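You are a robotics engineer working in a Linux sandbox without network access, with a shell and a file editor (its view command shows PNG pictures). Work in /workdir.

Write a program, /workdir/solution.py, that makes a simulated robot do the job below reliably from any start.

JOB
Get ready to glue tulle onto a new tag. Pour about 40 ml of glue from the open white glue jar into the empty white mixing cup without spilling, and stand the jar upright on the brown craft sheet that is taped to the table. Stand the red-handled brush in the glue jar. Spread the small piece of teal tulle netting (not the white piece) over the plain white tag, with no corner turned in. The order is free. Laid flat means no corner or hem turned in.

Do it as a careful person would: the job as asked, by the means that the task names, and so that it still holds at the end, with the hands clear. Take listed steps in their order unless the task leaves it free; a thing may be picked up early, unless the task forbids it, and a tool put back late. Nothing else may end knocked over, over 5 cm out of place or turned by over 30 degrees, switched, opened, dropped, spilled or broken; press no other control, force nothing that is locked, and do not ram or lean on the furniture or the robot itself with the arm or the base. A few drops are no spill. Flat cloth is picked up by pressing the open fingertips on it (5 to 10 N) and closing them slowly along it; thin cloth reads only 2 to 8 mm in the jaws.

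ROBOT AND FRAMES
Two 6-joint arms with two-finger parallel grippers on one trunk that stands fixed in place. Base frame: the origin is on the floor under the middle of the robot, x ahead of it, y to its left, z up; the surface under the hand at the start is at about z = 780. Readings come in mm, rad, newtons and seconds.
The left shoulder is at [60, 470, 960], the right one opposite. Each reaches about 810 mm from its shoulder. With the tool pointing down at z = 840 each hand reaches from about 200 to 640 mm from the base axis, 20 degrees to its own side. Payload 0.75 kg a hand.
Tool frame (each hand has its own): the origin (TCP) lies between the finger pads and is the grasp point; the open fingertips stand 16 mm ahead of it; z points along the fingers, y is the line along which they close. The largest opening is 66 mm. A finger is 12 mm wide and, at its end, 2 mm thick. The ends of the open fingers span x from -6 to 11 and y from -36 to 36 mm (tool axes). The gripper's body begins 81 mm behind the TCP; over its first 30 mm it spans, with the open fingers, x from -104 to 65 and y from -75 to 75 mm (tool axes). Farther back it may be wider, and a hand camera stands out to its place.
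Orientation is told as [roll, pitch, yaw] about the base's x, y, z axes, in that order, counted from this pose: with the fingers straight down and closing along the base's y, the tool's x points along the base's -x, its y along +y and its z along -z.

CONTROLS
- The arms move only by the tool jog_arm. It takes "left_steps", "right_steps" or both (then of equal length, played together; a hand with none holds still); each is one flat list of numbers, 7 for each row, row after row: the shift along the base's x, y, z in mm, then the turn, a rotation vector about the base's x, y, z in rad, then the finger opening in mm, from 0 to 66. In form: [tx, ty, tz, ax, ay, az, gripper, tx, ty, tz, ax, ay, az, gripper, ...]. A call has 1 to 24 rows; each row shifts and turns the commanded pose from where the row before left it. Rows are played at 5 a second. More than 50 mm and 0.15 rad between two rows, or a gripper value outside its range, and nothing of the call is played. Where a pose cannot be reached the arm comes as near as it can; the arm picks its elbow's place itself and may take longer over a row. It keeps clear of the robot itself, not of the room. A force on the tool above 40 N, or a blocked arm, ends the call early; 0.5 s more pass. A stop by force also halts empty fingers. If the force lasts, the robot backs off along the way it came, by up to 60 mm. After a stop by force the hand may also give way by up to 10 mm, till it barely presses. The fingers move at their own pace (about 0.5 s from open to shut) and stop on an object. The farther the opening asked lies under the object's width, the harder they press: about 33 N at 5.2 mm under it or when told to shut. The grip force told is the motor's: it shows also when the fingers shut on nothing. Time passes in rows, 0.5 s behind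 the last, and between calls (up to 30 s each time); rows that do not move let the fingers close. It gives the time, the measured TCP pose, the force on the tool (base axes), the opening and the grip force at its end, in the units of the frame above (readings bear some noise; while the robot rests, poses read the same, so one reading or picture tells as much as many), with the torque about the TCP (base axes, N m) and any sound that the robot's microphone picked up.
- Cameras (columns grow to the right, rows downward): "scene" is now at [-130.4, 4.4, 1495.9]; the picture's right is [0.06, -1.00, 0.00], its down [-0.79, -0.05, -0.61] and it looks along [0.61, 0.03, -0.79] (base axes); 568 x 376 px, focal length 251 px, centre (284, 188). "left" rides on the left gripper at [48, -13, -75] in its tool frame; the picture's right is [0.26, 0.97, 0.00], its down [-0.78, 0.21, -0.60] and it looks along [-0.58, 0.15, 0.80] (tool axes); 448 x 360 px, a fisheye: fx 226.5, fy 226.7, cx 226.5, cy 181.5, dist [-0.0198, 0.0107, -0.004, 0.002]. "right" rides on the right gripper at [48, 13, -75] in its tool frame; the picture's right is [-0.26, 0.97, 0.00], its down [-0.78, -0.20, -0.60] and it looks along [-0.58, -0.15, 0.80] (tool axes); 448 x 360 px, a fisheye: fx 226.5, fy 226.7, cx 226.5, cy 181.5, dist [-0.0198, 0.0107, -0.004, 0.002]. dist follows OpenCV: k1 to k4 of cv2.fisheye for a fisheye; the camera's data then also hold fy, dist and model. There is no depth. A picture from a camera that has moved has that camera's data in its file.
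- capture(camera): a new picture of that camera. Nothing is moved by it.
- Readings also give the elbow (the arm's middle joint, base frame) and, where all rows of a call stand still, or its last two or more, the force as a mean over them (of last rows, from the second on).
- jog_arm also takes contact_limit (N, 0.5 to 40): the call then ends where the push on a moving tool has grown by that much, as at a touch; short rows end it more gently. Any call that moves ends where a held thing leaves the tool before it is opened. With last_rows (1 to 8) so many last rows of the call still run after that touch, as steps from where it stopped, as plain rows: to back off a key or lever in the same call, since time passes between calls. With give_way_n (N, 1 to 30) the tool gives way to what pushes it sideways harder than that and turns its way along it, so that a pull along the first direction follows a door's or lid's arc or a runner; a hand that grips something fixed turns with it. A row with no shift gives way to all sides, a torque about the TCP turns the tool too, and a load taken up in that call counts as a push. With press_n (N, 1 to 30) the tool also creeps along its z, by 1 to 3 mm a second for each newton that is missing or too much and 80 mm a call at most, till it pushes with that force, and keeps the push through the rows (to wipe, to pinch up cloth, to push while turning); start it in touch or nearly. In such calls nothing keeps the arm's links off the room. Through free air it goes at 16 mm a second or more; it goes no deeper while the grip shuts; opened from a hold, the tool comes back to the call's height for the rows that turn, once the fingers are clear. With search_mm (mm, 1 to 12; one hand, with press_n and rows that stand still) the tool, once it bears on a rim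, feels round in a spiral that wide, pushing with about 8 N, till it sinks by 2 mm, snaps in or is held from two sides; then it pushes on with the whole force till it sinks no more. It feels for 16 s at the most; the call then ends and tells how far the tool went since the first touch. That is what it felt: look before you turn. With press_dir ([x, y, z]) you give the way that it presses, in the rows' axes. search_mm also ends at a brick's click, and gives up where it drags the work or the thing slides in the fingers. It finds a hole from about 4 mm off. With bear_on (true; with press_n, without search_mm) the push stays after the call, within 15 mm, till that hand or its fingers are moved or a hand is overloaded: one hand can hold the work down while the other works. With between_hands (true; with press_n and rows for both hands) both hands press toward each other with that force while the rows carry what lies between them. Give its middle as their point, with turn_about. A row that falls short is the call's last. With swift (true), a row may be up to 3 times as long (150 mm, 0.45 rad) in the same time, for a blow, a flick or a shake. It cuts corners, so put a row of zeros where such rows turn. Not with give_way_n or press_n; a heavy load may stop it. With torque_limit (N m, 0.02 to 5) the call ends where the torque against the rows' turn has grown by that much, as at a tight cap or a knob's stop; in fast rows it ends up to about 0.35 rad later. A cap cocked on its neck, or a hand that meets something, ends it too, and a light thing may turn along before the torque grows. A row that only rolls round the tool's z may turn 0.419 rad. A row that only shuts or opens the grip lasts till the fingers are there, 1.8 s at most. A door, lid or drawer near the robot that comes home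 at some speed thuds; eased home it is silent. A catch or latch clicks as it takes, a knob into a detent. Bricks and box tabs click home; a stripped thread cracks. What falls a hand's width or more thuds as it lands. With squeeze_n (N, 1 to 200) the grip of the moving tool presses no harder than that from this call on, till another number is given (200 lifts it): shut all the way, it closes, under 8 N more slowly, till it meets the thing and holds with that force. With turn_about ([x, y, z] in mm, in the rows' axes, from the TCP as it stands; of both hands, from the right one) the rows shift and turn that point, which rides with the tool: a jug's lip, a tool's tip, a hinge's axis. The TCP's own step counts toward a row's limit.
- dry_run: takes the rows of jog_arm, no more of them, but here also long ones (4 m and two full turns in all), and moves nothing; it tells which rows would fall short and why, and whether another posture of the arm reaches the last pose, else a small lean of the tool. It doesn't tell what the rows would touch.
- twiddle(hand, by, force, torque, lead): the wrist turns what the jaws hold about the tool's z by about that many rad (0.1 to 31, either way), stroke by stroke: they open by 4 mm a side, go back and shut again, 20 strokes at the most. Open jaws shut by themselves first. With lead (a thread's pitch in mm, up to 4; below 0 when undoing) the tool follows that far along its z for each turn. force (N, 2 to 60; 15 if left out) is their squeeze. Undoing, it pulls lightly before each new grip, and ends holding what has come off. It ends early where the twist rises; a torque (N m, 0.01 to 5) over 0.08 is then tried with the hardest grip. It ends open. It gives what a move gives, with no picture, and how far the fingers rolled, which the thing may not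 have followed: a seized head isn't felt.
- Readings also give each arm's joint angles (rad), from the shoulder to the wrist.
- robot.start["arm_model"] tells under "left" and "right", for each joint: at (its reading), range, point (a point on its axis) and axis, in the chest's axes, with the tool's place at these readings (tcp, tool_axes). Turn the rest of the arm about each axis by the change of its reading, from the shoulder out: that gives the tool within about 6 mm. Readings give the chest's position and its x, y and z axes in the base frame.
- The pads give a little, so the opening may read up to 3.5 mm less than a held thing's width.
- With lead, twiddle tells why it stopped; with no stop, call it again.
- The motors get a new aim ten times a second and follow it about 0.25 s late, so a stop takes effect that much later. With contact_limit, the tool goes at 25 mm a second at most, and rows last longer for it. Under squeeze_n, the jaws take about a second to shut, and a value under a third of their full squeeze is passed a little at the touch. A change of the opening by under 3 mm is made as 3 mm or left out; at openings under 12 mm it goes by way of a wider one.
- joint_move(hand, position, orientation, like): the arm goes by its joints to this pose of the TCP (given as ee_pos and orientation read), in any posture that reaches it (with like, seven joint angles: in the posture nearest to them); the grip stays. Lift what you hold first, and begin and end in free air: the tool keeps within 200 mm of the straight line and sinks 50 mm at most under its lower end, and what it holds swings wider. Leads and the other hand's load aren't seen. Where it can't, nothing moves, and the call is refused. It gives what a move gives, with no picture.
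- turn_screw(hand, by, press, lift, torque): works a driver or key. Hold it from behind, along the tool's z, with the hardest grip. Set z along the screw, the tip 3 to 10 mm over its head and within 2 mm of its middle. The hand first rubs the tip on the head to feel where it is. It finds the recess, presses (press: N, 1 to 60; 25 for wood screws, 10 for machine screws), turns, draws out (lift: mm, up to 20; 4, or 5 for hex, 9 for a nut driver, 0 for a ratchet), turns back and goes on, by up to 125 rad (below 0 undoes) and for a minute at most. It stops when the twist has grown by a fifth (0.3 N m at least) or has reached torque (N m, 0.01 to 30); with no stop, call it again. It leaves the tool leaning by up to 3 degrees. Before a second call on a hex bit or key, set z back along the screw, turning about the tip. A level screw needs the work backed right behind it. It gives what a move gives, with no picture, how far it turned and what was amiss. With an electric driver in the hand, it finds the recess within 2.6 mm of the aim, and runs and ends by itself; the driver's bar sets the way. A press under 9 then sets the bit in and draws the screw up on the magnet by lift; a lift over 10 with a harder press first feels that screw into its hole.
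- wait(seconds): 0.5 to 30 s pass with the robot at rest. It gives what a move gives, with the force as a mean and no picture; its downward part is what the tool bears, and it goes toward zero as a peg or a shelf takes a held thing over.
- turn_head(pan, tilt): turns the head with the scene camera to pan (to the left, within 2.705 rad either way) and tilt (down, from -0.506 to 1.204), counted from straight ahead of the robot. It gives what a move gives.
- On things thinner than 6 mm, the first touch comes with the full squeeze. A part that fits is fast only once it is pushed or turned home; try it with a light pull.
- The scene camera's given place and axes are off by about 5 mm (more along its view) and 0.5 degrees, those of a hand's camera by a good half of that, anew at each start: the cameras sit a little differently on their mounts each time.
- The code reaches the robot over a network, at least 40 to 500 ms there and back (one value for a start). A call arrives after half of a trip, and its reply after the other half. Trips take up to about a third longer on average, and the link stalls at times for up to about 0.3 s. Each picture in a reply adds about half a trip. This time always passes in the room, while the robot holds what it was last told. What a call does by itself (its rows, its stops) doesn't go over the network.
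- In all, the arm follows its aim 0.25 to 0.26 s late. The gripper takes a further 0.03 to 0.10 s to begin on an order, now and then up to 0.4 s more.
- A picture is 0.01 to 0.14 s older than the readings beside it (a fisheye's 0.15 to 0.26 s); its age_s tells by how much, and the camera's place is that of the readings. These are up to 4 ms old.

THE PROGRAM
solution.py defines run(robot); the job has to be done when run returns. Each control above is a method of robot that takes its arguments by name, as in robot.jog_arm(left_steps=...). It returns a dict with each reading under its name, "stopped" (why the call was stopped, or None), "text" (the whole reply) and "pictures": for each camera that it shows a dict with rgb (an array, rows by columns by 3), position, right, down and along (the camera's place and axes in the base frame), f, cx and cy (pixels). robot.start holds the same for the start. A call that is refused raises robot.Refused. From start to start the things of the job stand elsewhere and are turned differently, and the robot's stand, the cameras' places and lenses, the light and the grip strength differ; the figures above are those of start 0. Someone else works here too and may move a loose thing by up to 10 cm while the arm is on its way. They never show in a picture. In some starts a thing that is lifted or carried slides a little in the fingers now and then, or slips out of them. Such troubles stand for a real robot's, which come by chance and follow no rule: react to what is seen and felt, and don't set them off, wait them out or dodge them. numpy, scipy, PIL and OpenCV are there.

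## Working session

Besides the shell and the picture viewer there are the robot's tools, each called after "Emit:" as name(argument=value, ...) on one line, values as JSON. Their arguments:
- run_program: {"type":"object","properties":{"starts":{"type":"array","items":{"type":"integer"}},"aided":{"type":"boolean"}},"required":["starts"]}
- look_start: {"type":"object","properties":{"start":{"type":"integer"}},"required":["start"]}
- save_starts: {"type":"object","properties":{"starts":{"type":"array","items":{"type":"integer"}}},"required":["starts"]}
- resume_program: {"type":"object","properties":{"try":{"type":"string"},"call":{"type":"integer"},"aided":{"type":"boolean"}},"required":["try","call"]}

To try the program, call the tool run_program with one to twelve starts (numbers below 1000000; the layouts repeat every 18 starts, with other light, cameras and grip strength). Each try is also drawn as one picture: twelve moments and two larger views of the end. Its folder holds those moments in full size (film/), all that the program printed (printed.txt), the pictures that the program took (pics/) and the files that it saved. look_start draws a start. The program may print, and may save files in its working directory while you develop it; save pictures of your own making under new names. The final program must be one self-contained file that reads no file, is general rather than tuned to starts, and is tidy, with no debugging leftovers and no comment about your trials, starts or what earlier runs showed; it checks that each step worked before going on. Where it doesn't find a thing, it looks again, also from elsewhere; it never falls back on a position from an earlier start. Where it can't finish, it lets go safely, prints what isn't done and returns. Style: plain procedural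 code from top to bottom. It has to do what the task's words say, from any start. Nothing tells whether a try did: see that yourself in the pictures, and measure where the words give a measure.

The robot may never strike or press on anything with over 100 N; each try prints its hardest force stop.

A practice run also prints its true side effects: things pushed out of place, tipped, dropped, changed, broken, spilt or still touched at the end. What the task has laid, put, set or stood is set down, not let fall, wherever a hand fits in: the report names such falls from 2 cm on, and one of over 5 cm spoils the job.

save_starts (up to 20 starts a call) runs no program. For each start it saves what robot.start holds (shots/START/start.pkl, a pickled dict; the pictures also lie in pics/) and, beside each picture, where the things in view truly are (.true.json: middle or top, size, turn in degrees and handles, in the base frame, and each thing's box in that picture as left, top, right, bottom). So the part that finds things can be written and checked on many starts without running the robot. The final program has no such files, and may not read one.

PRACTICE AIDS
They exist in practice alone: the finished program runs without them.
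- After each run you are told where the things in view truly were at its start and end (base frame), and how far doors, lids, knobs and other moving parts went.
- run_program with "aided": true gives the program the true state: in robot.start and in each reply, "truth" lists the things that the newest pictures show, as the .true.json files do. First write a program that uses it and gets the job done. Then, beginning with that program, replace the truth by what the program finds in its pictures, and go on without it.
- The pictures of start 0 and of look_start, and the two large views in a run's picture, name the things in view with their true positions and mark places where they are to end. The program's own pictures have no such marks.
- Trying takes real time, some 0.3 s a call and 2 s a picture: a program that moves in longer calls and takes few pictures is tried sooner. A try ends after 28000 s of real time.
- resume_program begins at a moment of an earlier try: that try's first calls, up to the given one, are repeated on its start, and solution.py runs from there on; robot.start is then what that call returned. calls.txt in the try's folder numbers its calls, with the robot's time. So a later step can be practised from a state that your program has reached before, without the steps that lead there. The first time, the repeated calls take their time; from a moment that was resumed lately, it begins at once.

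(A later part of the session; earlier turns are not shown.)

View /workdir/runs/029_start113/film.png

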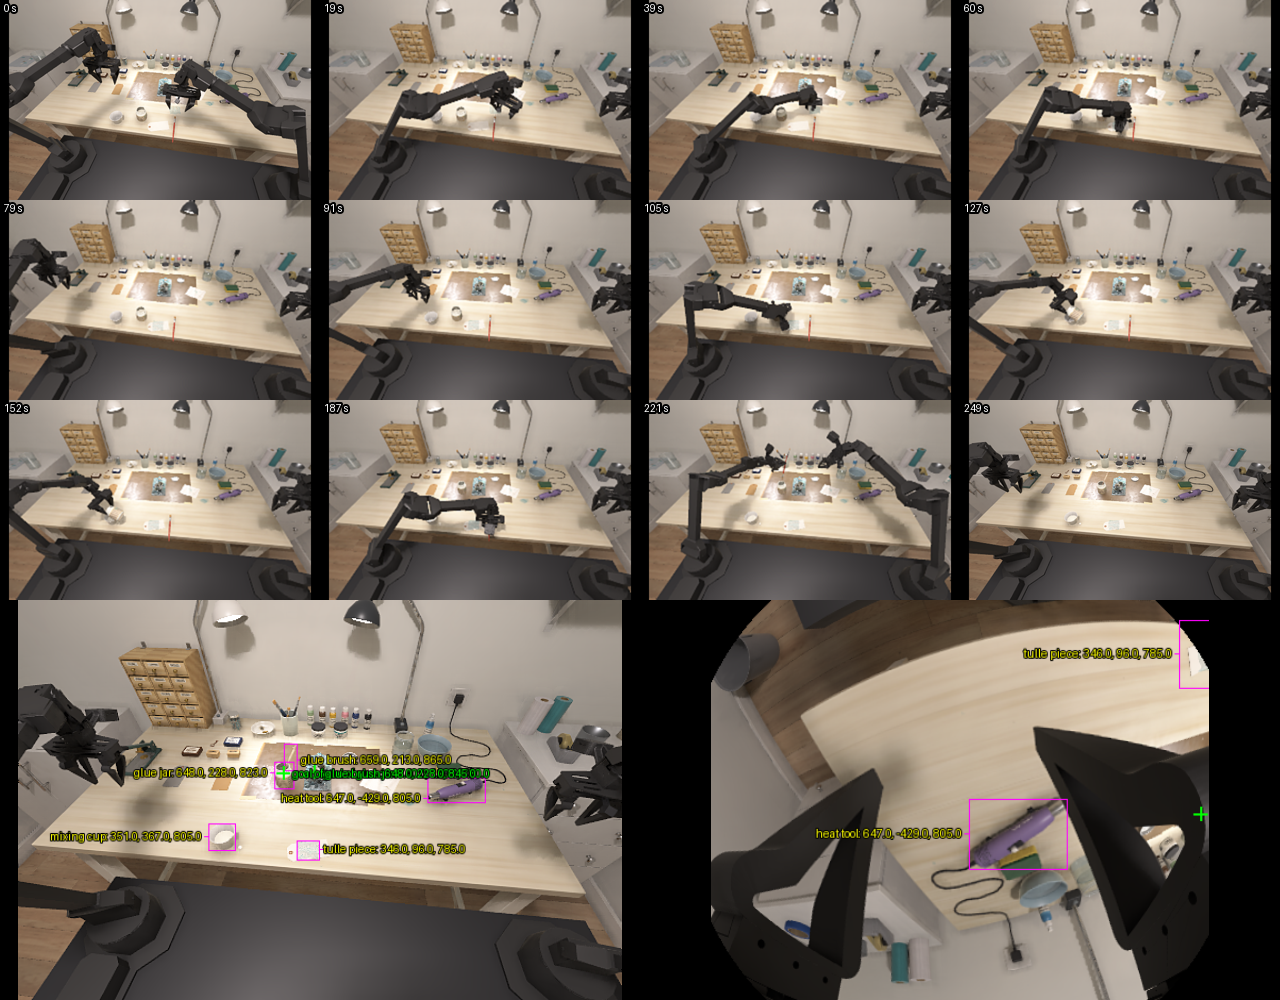

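```bash
cd /workdir && cmp solution.py final_v1.py && wc -l solution.py && ls runs/029_start112 runs/029_start112/pics | head -120 && cat runs/029_start112/printed.txt && cut -c1-150 runs/029_start112/calls.txt | head -250
```

```text
1387 solution.py
runs/029_start112:
calls.txt
film
film.png
pics
printed.txt
solution.py

runs/029_start112/pics:
000_left.json
000_left.png
000_right.json
000_right.png
000_scene.json
000_scene.png
003_left.json
003_left.png
005_left.json
005_left.png
006_left.json
006_left.png
008_left.json
008_left.png
009_left.json
009_left.png
011_left.json
011_left.png
013_left.json
013_left.png
014_left.json
014_left.png
016_left.json
016_left.png
018_left.json
018_left.png
019_left.json
019_left.png
020_left.json
020_left.png
023_left.json
023_left.png
026_left.json
026_left.png
029_left.json
029_left.png
030_left.json
030_left.png
031_left.json
031_left.png
034_left.json
034_left.png
038_right.json
038_right.png
040_right.json
040_right.png
054_left.json
054_left.png
056_left.json
056_left.png
057_left.json
057_left.png
060_left.json
060_left.png
061_left.json
061_left.png
062_left.json
062_left.png
069_left.json
069_left.png
070_left.json
070_left.png
071_left.json
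071_left.png
076_left.json
076_left.png
077_left.json
077_left.png
078_left.json
078_left.png
086_left.json
086_left.png
087_left.json
087_left.png
088_left.json
088_left.png
091_left.json
091_left.png
092_left.json
092_left.png
093_left.json
093_left.png
096_left.json
096_left.png
097_left.json
097_left.png
098_left.json
098_left.png
104_left.json
104_left.png
105_left.json
105_left.png
106_left.json
106_left.png
110_left.json
110_left.png
123_left.json
123_left.png
124_left.json
124_left.png
125_left.json
125_left.png
129_left.json
129_left.png
130_left.json
130_left.png
131_left.json
131_left.png
138_scene.json
138_scene.png
140_left.json
The cup holds about 42 ml of glue.
1 1.9 s jog_arm
2 4.9 s jog_arm
3 5.4 s capture
4 6.0 s capture
5 6.7 s capture
6 9.4 s jog_arm
7 9.8 s capture
8 10.5 s capture
9 11.2 s capture
10 14.4 s jog_arm
11 14.9 s capture
12 15.6 s capture
13 16.3 s capture
14 18.9 s jog_arm
15 19.3 s capture
16 20.0 s capture
17 20.7 s capture
18 23.9 s jog_arm
19 24.4 s capture
20 26.9 s jog_arm
21 27.4 s capture
22 36.4 s jog_arm
23 36.8 s capture
24 37.5 s capture
25 38.2 s capture
26 41.6 s jog_arm
27 42.1 s capture
28 45.9 s jog_arm
29 51.4 s jog_arm
30 51.9 s capture
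31 53.5 s jog_arm
32 54.0 s capture
33 56.0 s jog_arm
34 57.1 s jog_arm
35 59.9 s jog_arm
36 62.9 s jog_arm
37 65.8 s jog_arm
38 68.4 s jog_arm
39 74.1 s jog_arm
40 76.3 s jog_arm
41 79.1 s jog_arm
42 79.5 s capture
43 80.2 s capture
44 80.9 s capture
45 85.9 s jog_arm
46 86.3 s capture
47 87.0 s capture
48 87.7 s capture
49 90.1 s jog_arm
50 91.2 s jog_arm
51 92.4 s jog_arm
52 93.6 s jog_arm
53 94.7 s jog_arm
54 95.2 s capture
55 95.8 s capture
56 96.5 s capture
57 99.5 s jog_arm
58 102.5 s jog_arm
59 102.9 s capture
60 103.6 s capture
61 104.3 s capture
62 108.9 s jog_arm
63 111.5 s jog_arm
64 114.0 s jog_arm
65 119.8 s jog_arm
66 121.5 s jog_arm
67 122.0 s capture
68 122.7 s capture
69 123.3 s capture
70 126.8 s jog_arm
71 127.2 s capture
72 127.9 s capture
73 128.6 s capture
74 134.0 s jog_arm
75 134.4 s capture
76 135.1 s capture
77 135.8 s capture
78 138.4 s jog_arm
79 139.6 s jog_arm
80 140.7 s jog_arm
81 142.0 s jog_arm
82 142.4 s capture
83 143.1 s capture
84 143.8 s capture
85 146.8 s jog_arm
86 149.7 s jog_arm
87 150.2 s capture
88 154.4 s jog_arm
89 156.3 s jog_arm
90 159.3 s jog_arm
91 162.2 s jog_arm
92 164.6 s jog_arm
93 166.4 s jog_arm
94 167.5 s jog_arm
95 169.7 s jog_arm
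96 172.4 s jog_arm
97 176.2 s jog_arm
98 176.7 s capture
99 177.3 s capture
100 178.0 s capture
101 184.1 s jog_arm
102 186.4 s jog_arm
103 186.9 s capture
104 187.6 s capture
105 188.2 s capture
106 190.1 s jog_arm
107 192.6 s jog_arm
108 198.4 s jog_arm
109 199.6 s jog_arm
110 201.2 s turn_head
111 201.6 s capture
112 207.5 s jog_arm
113 207.9 s capture
114 208.6 s capture
115 209.2 s capture
116 213.5 s jog_arm
117 213.9 s capture
118 214.6 s capture
119 215.4 s capture
120 218.5 s jog_arm
121 218.9 s capture
122 219.6 s capture
123 220.3 s capture
124 226.5 s jog_arm
125 227.0 s capture
126 227.7 s capture
127 228.3 s capture
128 231.1 s jog_arm
129 232.3 s jog_arm
130 232.7 s capture
131 233.4 s capture
132 234.1 s capture
133 236.2 s jog_arm
134 237.3 s jog_arm
135 237.8 s capture
136 238.5 s capture
137 239.2 s capture
138 241.7 s jog_arm
139 246.8 s jog_arm
140 248.4 s jog_arm
141 248.8 s capture
142 249.5 s capture
143 252.6 s jog_arm
144 253.1 s capture
145 253.8 s capture
146 256.9 s jog_arm
147 257.3 s capture
148 258.0 s capture
149 262.1 s jog_arm
150 265.1 s jog_arm
151 265.5 s capture
152 266.4 s capture
153 267.0 s capture
154 267.8 s capture
155 268.5 s capture
156 273.0 s jog_arm
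157 276.4 s jog_arm
158 276.9 s capture
159 277.5 s capture
160 278.4 s capture
161 279.0 s capture
162 279.8 s capture
163 280.5 s capture
164 285.3 s jog_arm
165 288.8 s jog_arm
166 289.3 s capture
167 289.9 s capture
168 290.8 s capture
169 291.5 s capture
170 292.3 s capture
171 293.0 s capture
172 298.1 s jog_arm
173 302.1 s jog_arm
174 302.5 s capture
175 303.2 s capture
176 304.0 s capture
177 304.8 s capture
178 310.0 s jog_arm
179 314.0 s jog_arm
180 314.4 s capture
181 315.1 s capture
182 315.9 s capture
183 316.6 s capture
184 317.4 s capture
185 318.1 s capture
186 322.1 s jog_arm
187 327.9 s jog_arm
188 330.2 s jog_arm
189 330.7 s capture
190 333.0 s jog_arm
191 335.9 s jog_arm
192 337.5 s jog_arm
193 339.6 s jog_arm
194 342.2 s jog_arm
195 342.7 s capture
196 343.3 s capture
197 344.0 s capture
198 349.4 s jog_arm
199 349.9 s capture
200 355.5 s jog_arm
201 356.0 s capture
202 358.0 s jog_arm
203 358.4 s capture
204 359.8 s jog_arm
205 362.6 s jog_arm
206 365.5 s jog_arm
207 368.9 s jog_arm
208 371.2 s jog_arm
209 377.2 s jog_arm
210 381.2 s jog_arm
211 384.3 s jog_arm
212 385.5 s jog_arm
213 386.7 s jog_arm
214 387.8 s jog_arm
215 389.0 s jog_arm
216 390.2 s jog_arm
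217 396.0 s jog_arm
218 397.2 s jog_arm
219 397.6 s capture
220 400.5 s jog_arm
221 401.0 s capture
222 402.5 s jog_arm
223 403.6 s jog_arm
224 405.0 s jog_arm
225 405.4 s capture
226 408.3 s jog_arm
227 408.7 s capture
228 413.2 s jog_arm
229 414.4 s jog_arm
230 416.7 s jog_arm
231 419.3 s jog_arm
232 421.6 s jog_arm
233 424.6 s jog_arm
234 426.6 s jog_arm
235 427.0 s capture
236 433.0 s jog_arm
237 434.6 s jog_arm
238 439.4 s jog_arm
```

```bash
cd /workdir; cat build.sh; cat tools/e22.py
```

```text
#!/bin/bash
# ./build.sh final -> clean solution.py ; ./build.sh [extra.py] -> with logging
cd /workdir
if [ "$1" = final ]; then cat src/[0-9]*.py | grep -v '# DEV$' > solution.py; else cat src/[0-9]*.py src/dev.py $1 > solution.py; fi
python3 -m py_compile solution.py
def dump(robot):
    cup = np.r_[STATE['rim'][:2], TABLE + CUP_HEIGHT]
    STATE['grip']['left'] = 66.0
    out = bearing('left', cup)
    for name, axes, d in (('free top', attitude(out, D(10)), 130), ('free a', attitude(out + np.pi / 2, D(42)), 150), ('free b', attitude(out - np.pi / 2, D(42)), 150)):
        try:
            travel(robot, 'left', *pulled_in('left', *sighting('left', cup, d, axes)), floor=930.0)
            for _ in range(2): look(robot, 'left', 1); LOG[-1]['tag'] = name
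        except Unfinished as e: note('TROUBLE', str(e))
    cup[:2] = truth('mixing cup')['centre'][:2]
    axes = attitude(out, 0)
    wall = cup + 36 * heading(out - np.pi / 2) - 3 * UP
    STATE['grip']['left'] = 30.0
    travel(robot, 'left', wall + 45 * UP, axes)
    move(robot, 'left', wall, axes, step=8, within=2)
    work_fingers(robot, 'left', [20, 10, 0, 0, 0])
    note('cup shut', opening('left'))
    move(robot, 'left', wall + 90 * UP, axes, step=8)
    b = D(-15)
    def at(r, z, lean):
        a = attitude(b, D(lean)); return np.r_[SHOULDER['left'][:2], 0] + r * heading(b) + z * UP + HAND * a[:, 2], a
    travel(robot, 'left', *at(400, 1150, 0), step=16)
    glide(robot, 'left', [at(430, 1100, 45), at(460, 1040, 90), at(480, 1000, 135)], 14)
    STATE['reply'] = robot.wait(seconds=15); look(robot, 'left', 1); LOG[-1]['tag'] = 'dumped'
    note('DUMPED', truth('mixing cup'))

def SKIP(step): return step is spread_tulle
job_run = plain_run
def plain_run(robot):
    job_run(robot)
    dump(robot)
```

```bash
cd /workdir && cat solution.py | sed -n 1,520p
```

```text
"""Pour 40 ml of glue, stand the jar on the craft sheet with the brush in it, spread the tulle on the tag."""
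from itertools import product

import cv2
import numpy as np
from scipy.ndimage import gaussian_filter1d, maximum_filter1d, uniform_filter
from scipy.optimize import least_squares
from scipy.spatial.transform import Rotation

TABLE = 780.0
JAR_HEIGHT, CRUST_RADIUS, MOUTH_RADIUS = 85.0, 24.0, 22.5
CUP_HEIGHT, CUP_RADIUS = 51.0, 39.0
CUP_DEPTH, CUP_FLOOR, CUP_FLARE = 49.0, 27.0, 0.22
UP = np.array([0.0, 0.0, 1.0])
STATE = {}


class Unfinished(Exception):
    """A step that went wrong; its text says how."""


# ---------------------------------------------------------------- arm geometry

SHOULDER = {'left': np.array([60.0, 470.0, 960.0]), 'right': np.array([60.0, -470.0, 960.0])}
JOINT_SIGN = {'left': np.array([-1, 1, 1, -1, 1, -1]), 'right': np.ones(6)}
UPPER_ARM, FOREARM, HAND = 305.9, 300.0, 199.8
ELBOW_OFFSET = np.arctan2(60.0, 300.0)
JOINT_LOW = np.array([-3.054, -1.815, 0.035, -3.054, -1.833, -3.054])
JOINT_HIGH = np.array([3.054, 1.222, 3.107, 3.054, 2.199, 3.054])
JOINT_LAG = np.array([0.002, 0.012, 0.007, 0.001, 0.003, 0.003])
FINGERS_DOWN = np.diag([-1.0, 1.0, -1.0])
FINGERTIPS = np.array([4.0, 0.0, 16.0])
HAND_BALLS = np.array([[52, -13, -85, 32], [0, 25, -40, 22], [0, -25, -40, 22], [0, 45, -112, 34], [0, -45, -112, 34],
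                       [-70, 0, -112, 38], [35, 0, -135, 35]], float)


def rx(a):
    return np.array([[1, 0, 0], [0, np.cos(a), -np.sin(a)], [0, np.sin(a), np.cos(a)]])


def ry(a):
    return np.array([[np.cos(a), 0, np.sin(a)], [0, 1, 0], [-np.sin(a), 0, np.cos(a)]])


def rz(a):
    return np.array([[np.cos(a), -np.sin(a), 0], [np.sin(a), np.cos(a), 0], [0, 0, 1]])


def turn(vector):
    return Rotation.from_rotvec(vector).as_matrix()


def turn_of(matrix):
    return Rotation.from_matrix(matrix).as_rotvec()


def unit(v):
    return np.asarray(v, float) / np.linalg.norm(v)


def heading(angle):
    return np.array([np.cos(angle), np.sin(angle), 0.0])


def angle_of(direction):
    return np.arctan2(direction[1], direction[0])


def apart(a, b):
    """Level distance between two points."""
    return np.hypot(a[0] - b[0], a[1] - b[1])


def bearing(hand, point):
    """Direction of a point as seen from the shoulder."""
    return angle_of(point[:2] - SHOULDER[hand][:2])


def attitude(azimuth, lean, roll=0.0):
    """Tool axes with the fingers leaning from the vertical toward an azimuth."""
    return rz(azimuth) @ ry(-lean) @ FINGERS_DOWN @ rz(roll)


def tipped(azimuth, lean):
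    """The turn that leans fingers from the vertical toward an azimuth."""
    return turn(heading(azimuth - np.pi / 2) * lean)


def forward(hand, q):
    waist = rz(q[0])
    elbow = SHOULDER[hand] + UPPER_ARM * (waist @ ry(q[1] + ELBOW_OFFSET))[:, 2]
    forearm = waist @ ry(q[1] + q[2] - np.pi / 2)
    axes = forearm @ rx(q[3]) @ ry(q[4]) @ rx(q[5]) @ ry(np.pi / 2)
    return elbow + FOREARM * forearm[:, 0] + HAND * axes[:, 2], axes


def inverse(hand, position, axes, near=0.0):
    """Joint angles for a pose (the wrist posture nearest to `near`), or None out of reach."""
    wrist = position - HAND * axes[:, 2] - SHOULDER[hand]
    span = np.linalg.norm(wrist)
    if not 60 < span < UPPER_ARM + FOREARM - 1:
        return None
    waist = np.arctan2(wrist[1], wrist[0])
    shoulder = (np.arctan2(np.hypot(wrist[0], wrist[1]), wrist[2]) - ELBOW_OFFSET
                - np.arccos((UPPER_ARM ** 2 + span ** 2 - FOREARM ** 2) / (2 * UPPER_ARM * span)))
    elbow = ELBOW_OFFSET + np.arccos((span ** 2 - UPPER_ARM ** 2 - FOREARM ** 2) / (2 * UPPER_ARM * FOREARM))
    w = (rz(waist) @ ry(shoulder + elbow - np.pi / 2)).T @ axes @ ry(-np.pi / 2)
    postures = [np.array([waist, shoulder, elbow, np.arctan2(s * w[1, 0], -s * w[2, 0]),
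                          s * np.arccos(np.clip(w[0, 0], -1, 1)), np.arctan2(s * w[0, 1], s * w[0, 2])])
                for s in (1, -1)]
    return min(postures, key=lambda q: np.abs(q - near).sum())


def in_reach(hand, position, axes, span=590.0):
    """Whether the arm takes a pose with some room to spare."""
    q = inverse(hand, position, axes)
    return (q is not None and np.linalg.norm(position - HAND * axes[:, 2] - SHOULDER[hand]) < span
            and (q > JOINT_LOW + 0.07).all() and (q < JOINT_HIGH - 0.07).all())


def pulled_in(hand, position, axes, span=600.0):
    """The pose, shifted toward the shoulder if the arm is too short for it."""
    wrist = position - HAND * axes[:, 2] - SHOULDER[hand]
    most = np.sqrt(max(span ** 2 - wrist[2] ** 2, 1.0))
    return position - wrist * [1, 1, 0] * max(0.0, 1 - most / np.hypot(wrist[0], wrist[1])), axes


def clearance(position, axes, others=('jar', 'cup')):
    """The least gap between the hand's bulk and the table or the standing things."""
    middles, radii = position + HAND_BALLS[:, :3] @ axes.T, HAND_BALLS[:, 3]
    gaps = [middles[:, 2] - radii - TABLE + 15]
    for name, radius, height in (('jar', 34.0, JAR_HEIGHT), ('cup', CUP_RADIUS, CUP_HEIGHT)):
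        if name in others and name in STATE['seen']:
            aside = np.linalg.norm((middles - STATE['seen'][name]['at'])[:, :2], axis=1) - radius
            gaps.append(np.hypot(np.maximum(aside, 0), np.maximum(middles[:, 2] - TABLE - height, 0)) - radii)
    return np.min(gaps)


def line(start, end, step=24.0, twist=0.09):
    """Poses along the straight way between two poses, without the first."""
    shift, rotation = end[0] - start[0], turn_of(end[1] @ start[1].T)
    count = max(1, int(np.ceil(max(np.linalg.norm(shift) / step, np.linalg.norm(rotation) / twist))))
    return [(start[0] + shift * f, turn(rotation * f) @ start[1]) for f in np.arange(1, count + 1) / count]


# ---------------------------------------------------------------- moving

SAFE_HEIGHT = 945.0
PRESS_DEPTH = 22.0
PARKED = {'left': np.array([300.0, 560.0, 1080.0]), 'right': np.array([300.0, -480.0, 1050.0])}


def reading(name):
    return np.array(STATE['reply'][name], float)


def pose(hand):
    turned = Rotation.from_euler('xyz', reading(hand + '_orientation')).as_matrix()
    return reading(hand + '_ee_pos'), turned @ FINGERS_DOWN


def opening(hand):
    return float(reading(hand + '_gripper_width'))


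def joints(hand):
    measured = np.delete(reading(hand + '_joint angles'), 2) * JOINT_SIGN[hand]
    exact = inverse(hand, *pose(hand), near=measured)
    return measured if exact is None or np.abs(exact - measured).max() > 0.03 else exact


def jog(robot, hand, rows):
    """Play rows of shift and turn with the present grip; returns why they stopped, or None."""
    for first in range(0, len(rows), 24):
        steps = [float(v) for row in rows[first:first + 24] for v in (*row, STATE['grip'][hand])]
        STATE['reply'] = robot.jog_arm(**{hand + '_steps': steps})
        load = STATE['load'].get(hand)
        if load and opening(hand) < load['least']:
            del STATE['load'][hand]
            STATE['seen'][load['name']]['at'][:2] = pose(hand)[0][:2]
            raise Unfinished(f"the {load['name']} slipped out of the fingers")
        if STATE['reply']['stopped']:
            break
    return STATE['reply']['stopped']


def follow(robot, hand, poses):
    """Go through poses, leading each joint by the lag of its friction. A stopped move is taken up again twice."""
    for _ in range(3):
        q, lag = joints(hand), STATE['lag'][hand]
        last, turning, rows = forward(hand, q + lag), q, []
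        for aim in poses:
            q = inverse(hand, *pulled_in(hand, *aim), near=q)
            if q is None:
                raise Unfinished('a pose is out of reach')
            moving = np.abs(q - turning) > 0.002
            lag = np.where(moving, np.sign(q - turning) * JOINT_LAG, lag)
            turning = np.where(moving, q, turning)
            for row_end in line(last, forward(hand, q + lag), 48.0, 0.145):
                rows.append(np.r_[row_end[0] - last[0], turn_of(row_end[1] @ last[1].T)])
                last = row_end
        STATE['lag'][hand] = lag
        if not jog(robot, hand, rows):
            return
        STATE['lag'][hand], now = np.zeros(6), pose(hand)
        nearest = int(np.argmin([len(line(now, aim, 2.0, 0.01)) for aim in poses]))
        poses = line(now, poses[nearest], 10.0, 0.05) + poses[nearest + 1:]
    raise Unfinished(f"the {hand} arm was stopped: {STATE['reply']['stopped']}")


def move(robot, hand, position, axes, step=20.0, within=None):
    """Go straight to a pose; with `within` (mm), correct until the readings are that near."""
    follow(robot, hand, line(pose(hand), (position, axes), step))
    for _ in range(4 if within else 0):
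        now = pose(hand)
        if np.linalg.norm(now[0] - position) < within and np.linalg.norm(turn_of(now[1] @ axes.T)) < 0.02:
            break
        follow(robot, hand, line(now, (position, axes)))


def glide(robot, hand, corners, step):
    """Go from where the hand is through some poses, easing in and out."""
    fine = [p for a, b in zip([pose(hand)] + corners, corners) for p in line(a, b, step / 8, step / 2100)]
    times = np.linspace(0, 1, 3 + int(len(fine) / 8 * 1.4))[1:]
    follow(robot, hand, [fine[int(round(t * t * (3 - 2 * t) * (len(fine) - 1)))] for t in times])


def travel(robot, hand, position, axes, step=36.0, floor=SAFE_HEIGHT):
    """Rise over everything on the table, swing the joints round to a pose and sink to it."""
    def raised(place, tool):
        return pulled_in(hand, np.r_[place[:2], max(place[2], floor)], tool, 590.0)

    first, last = inverse(hand, *raised(*pose(hand)), near=joints(hand)), inverse(hand, *raised(position, axes))
    if first is None or last is None:
        raise Unfinished('a pose is out of reach')
    swing = np.linspace(first, last, 2 + int(np.abs(last - first).max() / 0.15))
    glide(robot, hand, [raised(*forward(hand, q)) for q in swing] + [(position, axes)], step)


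def work_fingers(robot, hand, widths, press=None):
    """Take the fingers through these openings, one in each row; with `press` (N) the hand bears down meanwhile."""
    STATE['grip'][hand] = float(widths[-1])
    steps = {hand + '_steps': [float(v) for width in widths for v in (0, 0, 0, 0, 0, 0, width)]}
    STATE['reply'] = robot.jog_arm(**steps, **(dict(press_n=press, press_dir=[0, 0, -1]) if press else {}))
    if press and not STATE['reply']['stopped']:
        (position, axes), q = pose(hand), joints(hand)
        STATE['lag'][hand] = inverse(hand, *pulled_in(hand, position - PRESS_DEPTH * UP, axes), near=q) - q


def touch_down(robot, hand, position, axes, press):
    """Sink slowly to a pose in which something touches, and on till the hand bears down with `press` N."""
    follow(robot, hand, line(pose(hand), (position, axes), 3.0) + [(position, axes)])
    work_fingers(robot, hand, [STATE['grip'][hand]] * 10, press)


def ease_off(robot, hand):
    """Take back most of the push that a press has left."""
    jog(robot, hand, [np.r_[0, 0, PRESS_DEPTH / 4, 0, 0, 0]] * 3)
    STATE['lag'][hand] = STATE['lag'][hand] / 4


def hold(hand, name, least):
    """Note what the fingers have shut on, and where; from now on an opening under `least` means that it is lost."""
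    if opening(hand) < least:
        raise Unfinished(f'the fingers missed the {name}')
    STATE['load'][hand] = dict(name=name, least=least, taken=pose(hand))


def release(robot, hand, widths):
    STATE['load'].pop(hand, None)
    work_fingers(robot, hand, widths)


def rise(robot, hand, height=60.0):
    move(robot, hand, pose(hand)[0] + height * UP, pose(hand)[1], step=8)


def park(robot, hand):
    if np.linalg.norm(pose(hand)[0] - PARKED[hand]) > 40:
        STATE['grip'][hand] = 66.0
        travel(robot, hand, PARKED[hand], attitude(0, 0), floor=1000.0)


# ---------------------------------------------------------------- pictures

CAMERA_PLACE = {'left': np.array([48.0, -13.0, -75.0]), 'right': np.array([48.0, 13.0, -75.0])}
FINGER_OUTLINES = np.array([[[9.1, -49.2, 2], [8.6, -33.6, 16], [-1.0, -33.5, 16], [-15.2, -37.6, -3]],
                            [[9.4, 49.3, 2], [8.8, 33.7, 16], [-0.6, 33.5, 16], [-4.9, 32.8, -3]]])
GREY, BLUE, GREEN, TEAL = 0, 1, 2, 3


def overexposed(picture):
    return (picture['rgb'].max(2) > 250).mean()


def look(robot, camera, tries=3):
    """The least overexposed of a few new pictures, with its shades: log grey, blue and green over red, and teal."""
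    pictures = []
    while len(pictures) < tries and all(overexposed(picture) > 0.12 for picture in pictures):
        pictures.append(robot.capture(camera=camera)['pictures'][camera])
    picture = dict(min(pictures, key=overexposed))
    for name in ('position', 'right', 'down', 'along'):
        picture[name] = np.array(picture[name], float)
    if camera in STATE['mount']:
        picture['position'] = picture['position'] + pose(camera)[1] @ STATE['mount'][camera]
    logs = np.log(cv2.GaussianBlur(picture['rgb'].astype(np.float32), (0, 0), 0.7) + 10)
    teal = np.log(picture['rgb'].astype(np.float32) + 10) @ np.float32([-0.7, 1.0, -0.3])
    picture['shades'] = np.dstack([logs.mean(2), logs[..., 2] - logs[..., 0], logs[..., 1] - logs[..., 0], teal])
    return picture


def project(picture, points):
    """Pixels (column, row) of points in the base frame."""
    d = np.asarray(points, float) - picture['position']
    x, y, z = d @ picture['right'], d @ picture['down'], d @ picture['along']
    if 'dist' in picture:
        off = np.hypot(x, y) + 1e-9
        angle = np.arctan2(off, z)
        scale = angle * np.polyval([*picture['dist'][::-1], 1.0], np.minimum(angle, 1.5) ** 2) / off
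    else:
        scale = 1 / np.maximum(z, 1e-6)
    return np.stack([picture['cx'] + picture['f'] * x * scale,
                     picture['cy'] + picture.get('fy', picture['f']) * y * scale], -1)


def sample(picture, points, image=None):
    """The picture's shades, or an image's values, at a 2-D array of points; NaN outside the picture."""
    image = picture['shades'] if image is None else image
    pixels = project(picture, points).astype(np.float32)
    return cv2.remap(image.astype(np.float32), pixels[..., 0], pixels[..., 1], cv2.INTER_LINEAR,
                     borderMode=cv2.BORDER_CONSTANT, borderValue=[np.nan] * 4)


def grid(middle, half, cell, across=(1, 0, 0), along=(0, 1, 0)):
    """Points of a square round `middle`: columns run `across`, rows `along`."""
    steps = np.arange(-int(half / cell), int(half / cell) + 1) * cell
    return middle + steps[None, :, None] * np.array(across) + steps[:, None, None] * np.array(along)


def on_plane(picture, points, through, normal=UP):
    """Where the lines of sight to the points cross a plane."""
    sight = points - picture['position']
    return picture['position'] + sight * ((through - picture['position']) @ normal / (sight @ normal))[..., None]


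def rescaled(picture, point, scale):
    """Where a thing truly is that looks `scale` times too large when taken to be at `point`."""
    return picture['position'] + (point - picture['position']) / scale


def against_table(picture, middle):
    """The picture's shades less those of the bare table round `middle`; dark specks in glare count as teal."""
    points, brightest = grid(np.r_[middle[:2], TABLE], 240, 4), picture['rgb'].max(2)
    seen = np.isfinite(sample(picture, points, brightest)) & (points[..., 0] < 560)
    if seen.sum() < 100:
        return picture['shades'] * np.nan
    near, level = sample(picture, points)[seen], sample(picture, points, brightest)[seen]
    table = np.median(near[near[:, GREY] >= np.percentile(near[:, GREY], 60)], 0)
    exposed = (level < 245) & (level > 0.8 * min(np.percentile(level, 85), 245))
    if exposed.any():
        table[BLUE:] = np.median(near[exposed, BLUE:], 0)
    shades = picture['shades'] - table
    specks = cv2.morphologyEx(picture['rgb'][..., 0], cv2.MORPH_BLACKHAT, disc(3)) / 255
    shades[..., TEAL] = np.where(brightest > 250, np.clip(3 * (specks - 0.016), 0, 0.1), shades[..., TEAL])
    return shades


def on_workplace(points):
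    """Whether points lie on the near part of the table, clear of the supplies along its back."""
    return (points[..., 0] > 200) & (points[..., 0] < 740)


def smooth(values, sigma):
    """A blur that leaves NaN out."""
    known = np.isfinite(values).astype(np.float32)
    total = cv2.GaussianBlur(np.nan_to_num(values).astype(np.float32), (0, 0), sigma)
    return np.where(known > 0, total / (cv2.GaussianBlur(known, (0, 0), sigma) + 1e-6), np.nan)


def patches(mask, least):
    """The connected parts of a mask with at least so many cells, the largest first."""
    _, labels, stats, _ = cv2.connectedComponentsWithStats(mask.astype(np.uint8))
    areas = stats[:, cv2.CC_STAT_AREA]
    return [labels == k for k in np.argsort(-areas) if k and areas[k] >= least]


def disc(radius):
    return cv2.getStructuringElement(cv2.MORPH_ELLIPSE, (2 * int(radius) + 1,) * 2)


def fit_mount(picture):
    """How far the left camera sits from its given place (tool axes), by the outline of the open fingers."""
    position, axes = pose('left')
    outline = np.vstack([np.linspace(finger[k], finger[k + 1], 12) for finger in FINGER_OUTLINES for k in range(3)])
    edges = np.hypot(*np.gradient(np.log(np.minimum(cv2.GaussianBlur(picture['rgb'].mean(2), (0, 0), 1.0), 170) + 40)))
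    shift = np.zeros(3)
    for reach, step in ((9, 1.0), (1, 0.2)):
        steps = np.arange(-reach, reach + step / 2, step)
        shifts = shift + np.stack(np.meshgrid(steps, steps, steps), -1).reshape(-1, 1, 3)
        scores = sample(picture, position + (outline - shifts) @ axes.T, edges).mean(1)
        shift = shifts[scores.argmax(), 0]
    return shift, scores.max()


# ---------------------------------------------------------------- finding the jar and the cup

def spokes(normal, count):
    """Unit directions all round a normal."""
    across = unit(np.cross(normal, [0.3, 0.9, 0.1]))
    angles = np.arange(count) * 2 * np.pi / count
    return np.outer(np.cos(angles), across) + np.outer(np.sin(angles), np.cross(normal, across))


def circles(middle, radii, normal=UP, count=72):
    """Points of circles: one row for each angle, one column for each radius."""
    return middle + spokes(normal, count)[:, None, :] * np.atleast_1d(radii)[None, :, None]


def fit_rings(picture, rings, guess, search, normal=UP, allowed=None, spread=0.15):
    """Middle of concentric edges, and the share of them that shows.

    Each ring is an image that rises outward there, its radius and the slope (per mm) that counts as an edge.
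    """
    cell = max(0.5, 0.8 * np.linalg.norm(guess - picture['position']) / picture['f'], search / 150)
    largest = max(ring[1] for ring in rings)
    points = grid(guess, search + 1.4 * largest, cell, *spokes(normal, 4)[:2])
    barred = np.linalg.norm(points - guess, axis=2) > search
    if allowed:
        barred |= ~allowed(points)
    slopes = []
    for image, radius, clear in rings:
        slope_y, slope_x = (np.nan_to_num(g) / cell for g in np.gradient(sample(picture, points, image)))
        size = np.hypot(slope_x, slope_y) + clear
        slopes.append((slope_x / size, slope_y / size, radius))
    reach = int(1.35 * largest / cell)
    y, x = np.mgrid[-reach:reach + 1, -reach:reach + 1] * cell
    r = np.hypot(x, y) + 1e-6
    best = -1.0, guess
    for scale in np.exp(np.arange(-spread, spread + 0.001, 0.025)):
        score = 0
        for slope_x, slope_y, radius in slopes:
            band = np.exp(-0.5 * ((r - radius * scale) / max(0.8, cell)) ** 2)
            band /= band.sum() * len(rings)
            score = (score + cv2.filter2D(slope_x, -1, band * x / r, borderType=cv2.BORDER_CONSTANT)
                     + cv2.filter2D(slope_y, -1, band * y / r, borderType=cv2.BORDER_CONSTANT))
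        score[barred] = -1
        place = np.unravel_index(score.argmax(), score.shape)
        if score[place] > best[0]:
            best = score[place], rescaled(picture, points[place], scale)
    return best[1], best[0]


def slope(polar, sigma):
    """The outward rise per mm of a shade that is sampled along spokes in steps of 0.2 mm."""
    return gaussian_filter1d(polar, sigma, 1, order=1) / 0.2


def rim_edge(polar):
    """The cup's rim shows as a fall of blue and a sharp step in grey."""
    grey = polar[..., GREY]
    return 0.3 * np.nan_to_num(abs(slope(grey, 3) - slope(grey, 10))) - slope(polar[..., BLUE], 3)


def pool_edge(polar):
    """The pool's edge shows as a rise of blue, a sharp step in grey and a dark line just outside."""
    grey = polar[..., GREY]
    step = np.nan_to_num(np.maximum(abs(slope(grey, 2)) - abs(slope(grey, 6)), 0))
    dark = np.roll(np.gradient(slope(grey, 3.5), 0.2, axis=1), -2, 1)
    return slope(polar[..., BLUE], 3) + step + 0.2 * dark


def fit_edge(picture, guess, radius, search, spread, kind):
    """Middle, radius and clearness of a round edge of some kind in the level plane through `guess`."""
    middle, directions = np.array(guess, float), spokes(UP, 120)
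    for reach, span in ((search, spread), (search / 4, spread / 2), (0.4, 1)):
        margin, count = int((1.5 * reach + 3) / 0.2), int(span / 0.2)
        radii = radius + 0.2 * np.arange(-count - margin, count + margin + 1)
        polar = gaussian_filter1d(sample(picture, circles(middle, radii, UP, 120)), 1.0, 0, mode='wrap')
        edge = np.nan_to_num(np.tanh(kind(polar) / 0.04))
        shifts = grid(np.zeros(3), reach * 1.01, reach / 6).reshape(-1, 3)
        columns = np.round(shifts @ directions.T / 0.2).astype(int)[..., None] + margin + np.arange(2 * count + 1)
        scores = edge[np.arange(120)[:, None], columns].mean(1)
        best = scores.max(1).argmax()
        weights = np.maximum(scores[best] - scores[best].max() + 0.01, 0)
        middle, radius = middle + shifts[best], weights @ radii[margin:-margin] / weights.sum()
    return middle, radius, scores.max()


def fit_rim(picture, guess, search):
    """The middle of the cup's rim near a guess, and how clearly it shows."""
    middle, radius, clear = fit_edge(picture, guess, CUP_RADIUS, search, 3.5, rim_edge)
    return rescaled(picture, middle, radius / CUP_RADIUS), clear


def fit_crust(picture, guess, normal=UP, search=4.0):
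    """Middle of the beaded ring of dried glue on the jar's lip, and how clearly it stands out."""
    image = np.log(picture['rgb'].mean(2) + 25)
    radii = np.arange(15, 33, 0.15)
    middle, angles = np.array(guess, float), np.arange(256) * 2 * np.pi / 256
    across, along = spokes(normal, 4)[:2]
    for reach in (search, 1.5, 0.6):
        polar = np.nan_to_num(sample(picture, circles(middle, radii, normal, 256), image), nan=5.0)
        ripple = gaussian_filter1d(polar, 1.0, 0, mode='wrap') - gaussian_filter1d(polar, 2.0, 0, mode='wrap')
        ripple = gaussian_filter1d(np.sqrt(gaussian_filter1d(ripple ** 2, 3, 0, mode='wrap')), 1.5, 1)
        ripple /= ripple + np.percentile(ripple, 93) + 1e-9
        best = None
        for u, v in product(np.linspace(-reach, reach, max(13, int(3 * reach))), repeat=2):
            shift = np.round((u * np.cos(angles) + v * np.sin(angles)) / 0.15).astype(int)
            columns = np.clip(np.arange(30, 90) + shift[:, None], 0, len(radii) - 1)
            profile = np.take_along_axis(ripple, columns, 1).mean(0)
            if best is None or profile.max() > best[0].max():
                best = profile, u, v
        profile, u, v = best
        weight = np.maximum(profile - (0.7 * profile.max() + 0.3 * np.median(profile)), 0) + 1e-9
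        radius = weight @ radii[30:90] / weight.sum()
        middle = rescaled(picture, middle + u * across + v * along, radius / CRUST_RADIUS)
    return middle, profile.max() - np.median(profile)


def blueness(shades):
```

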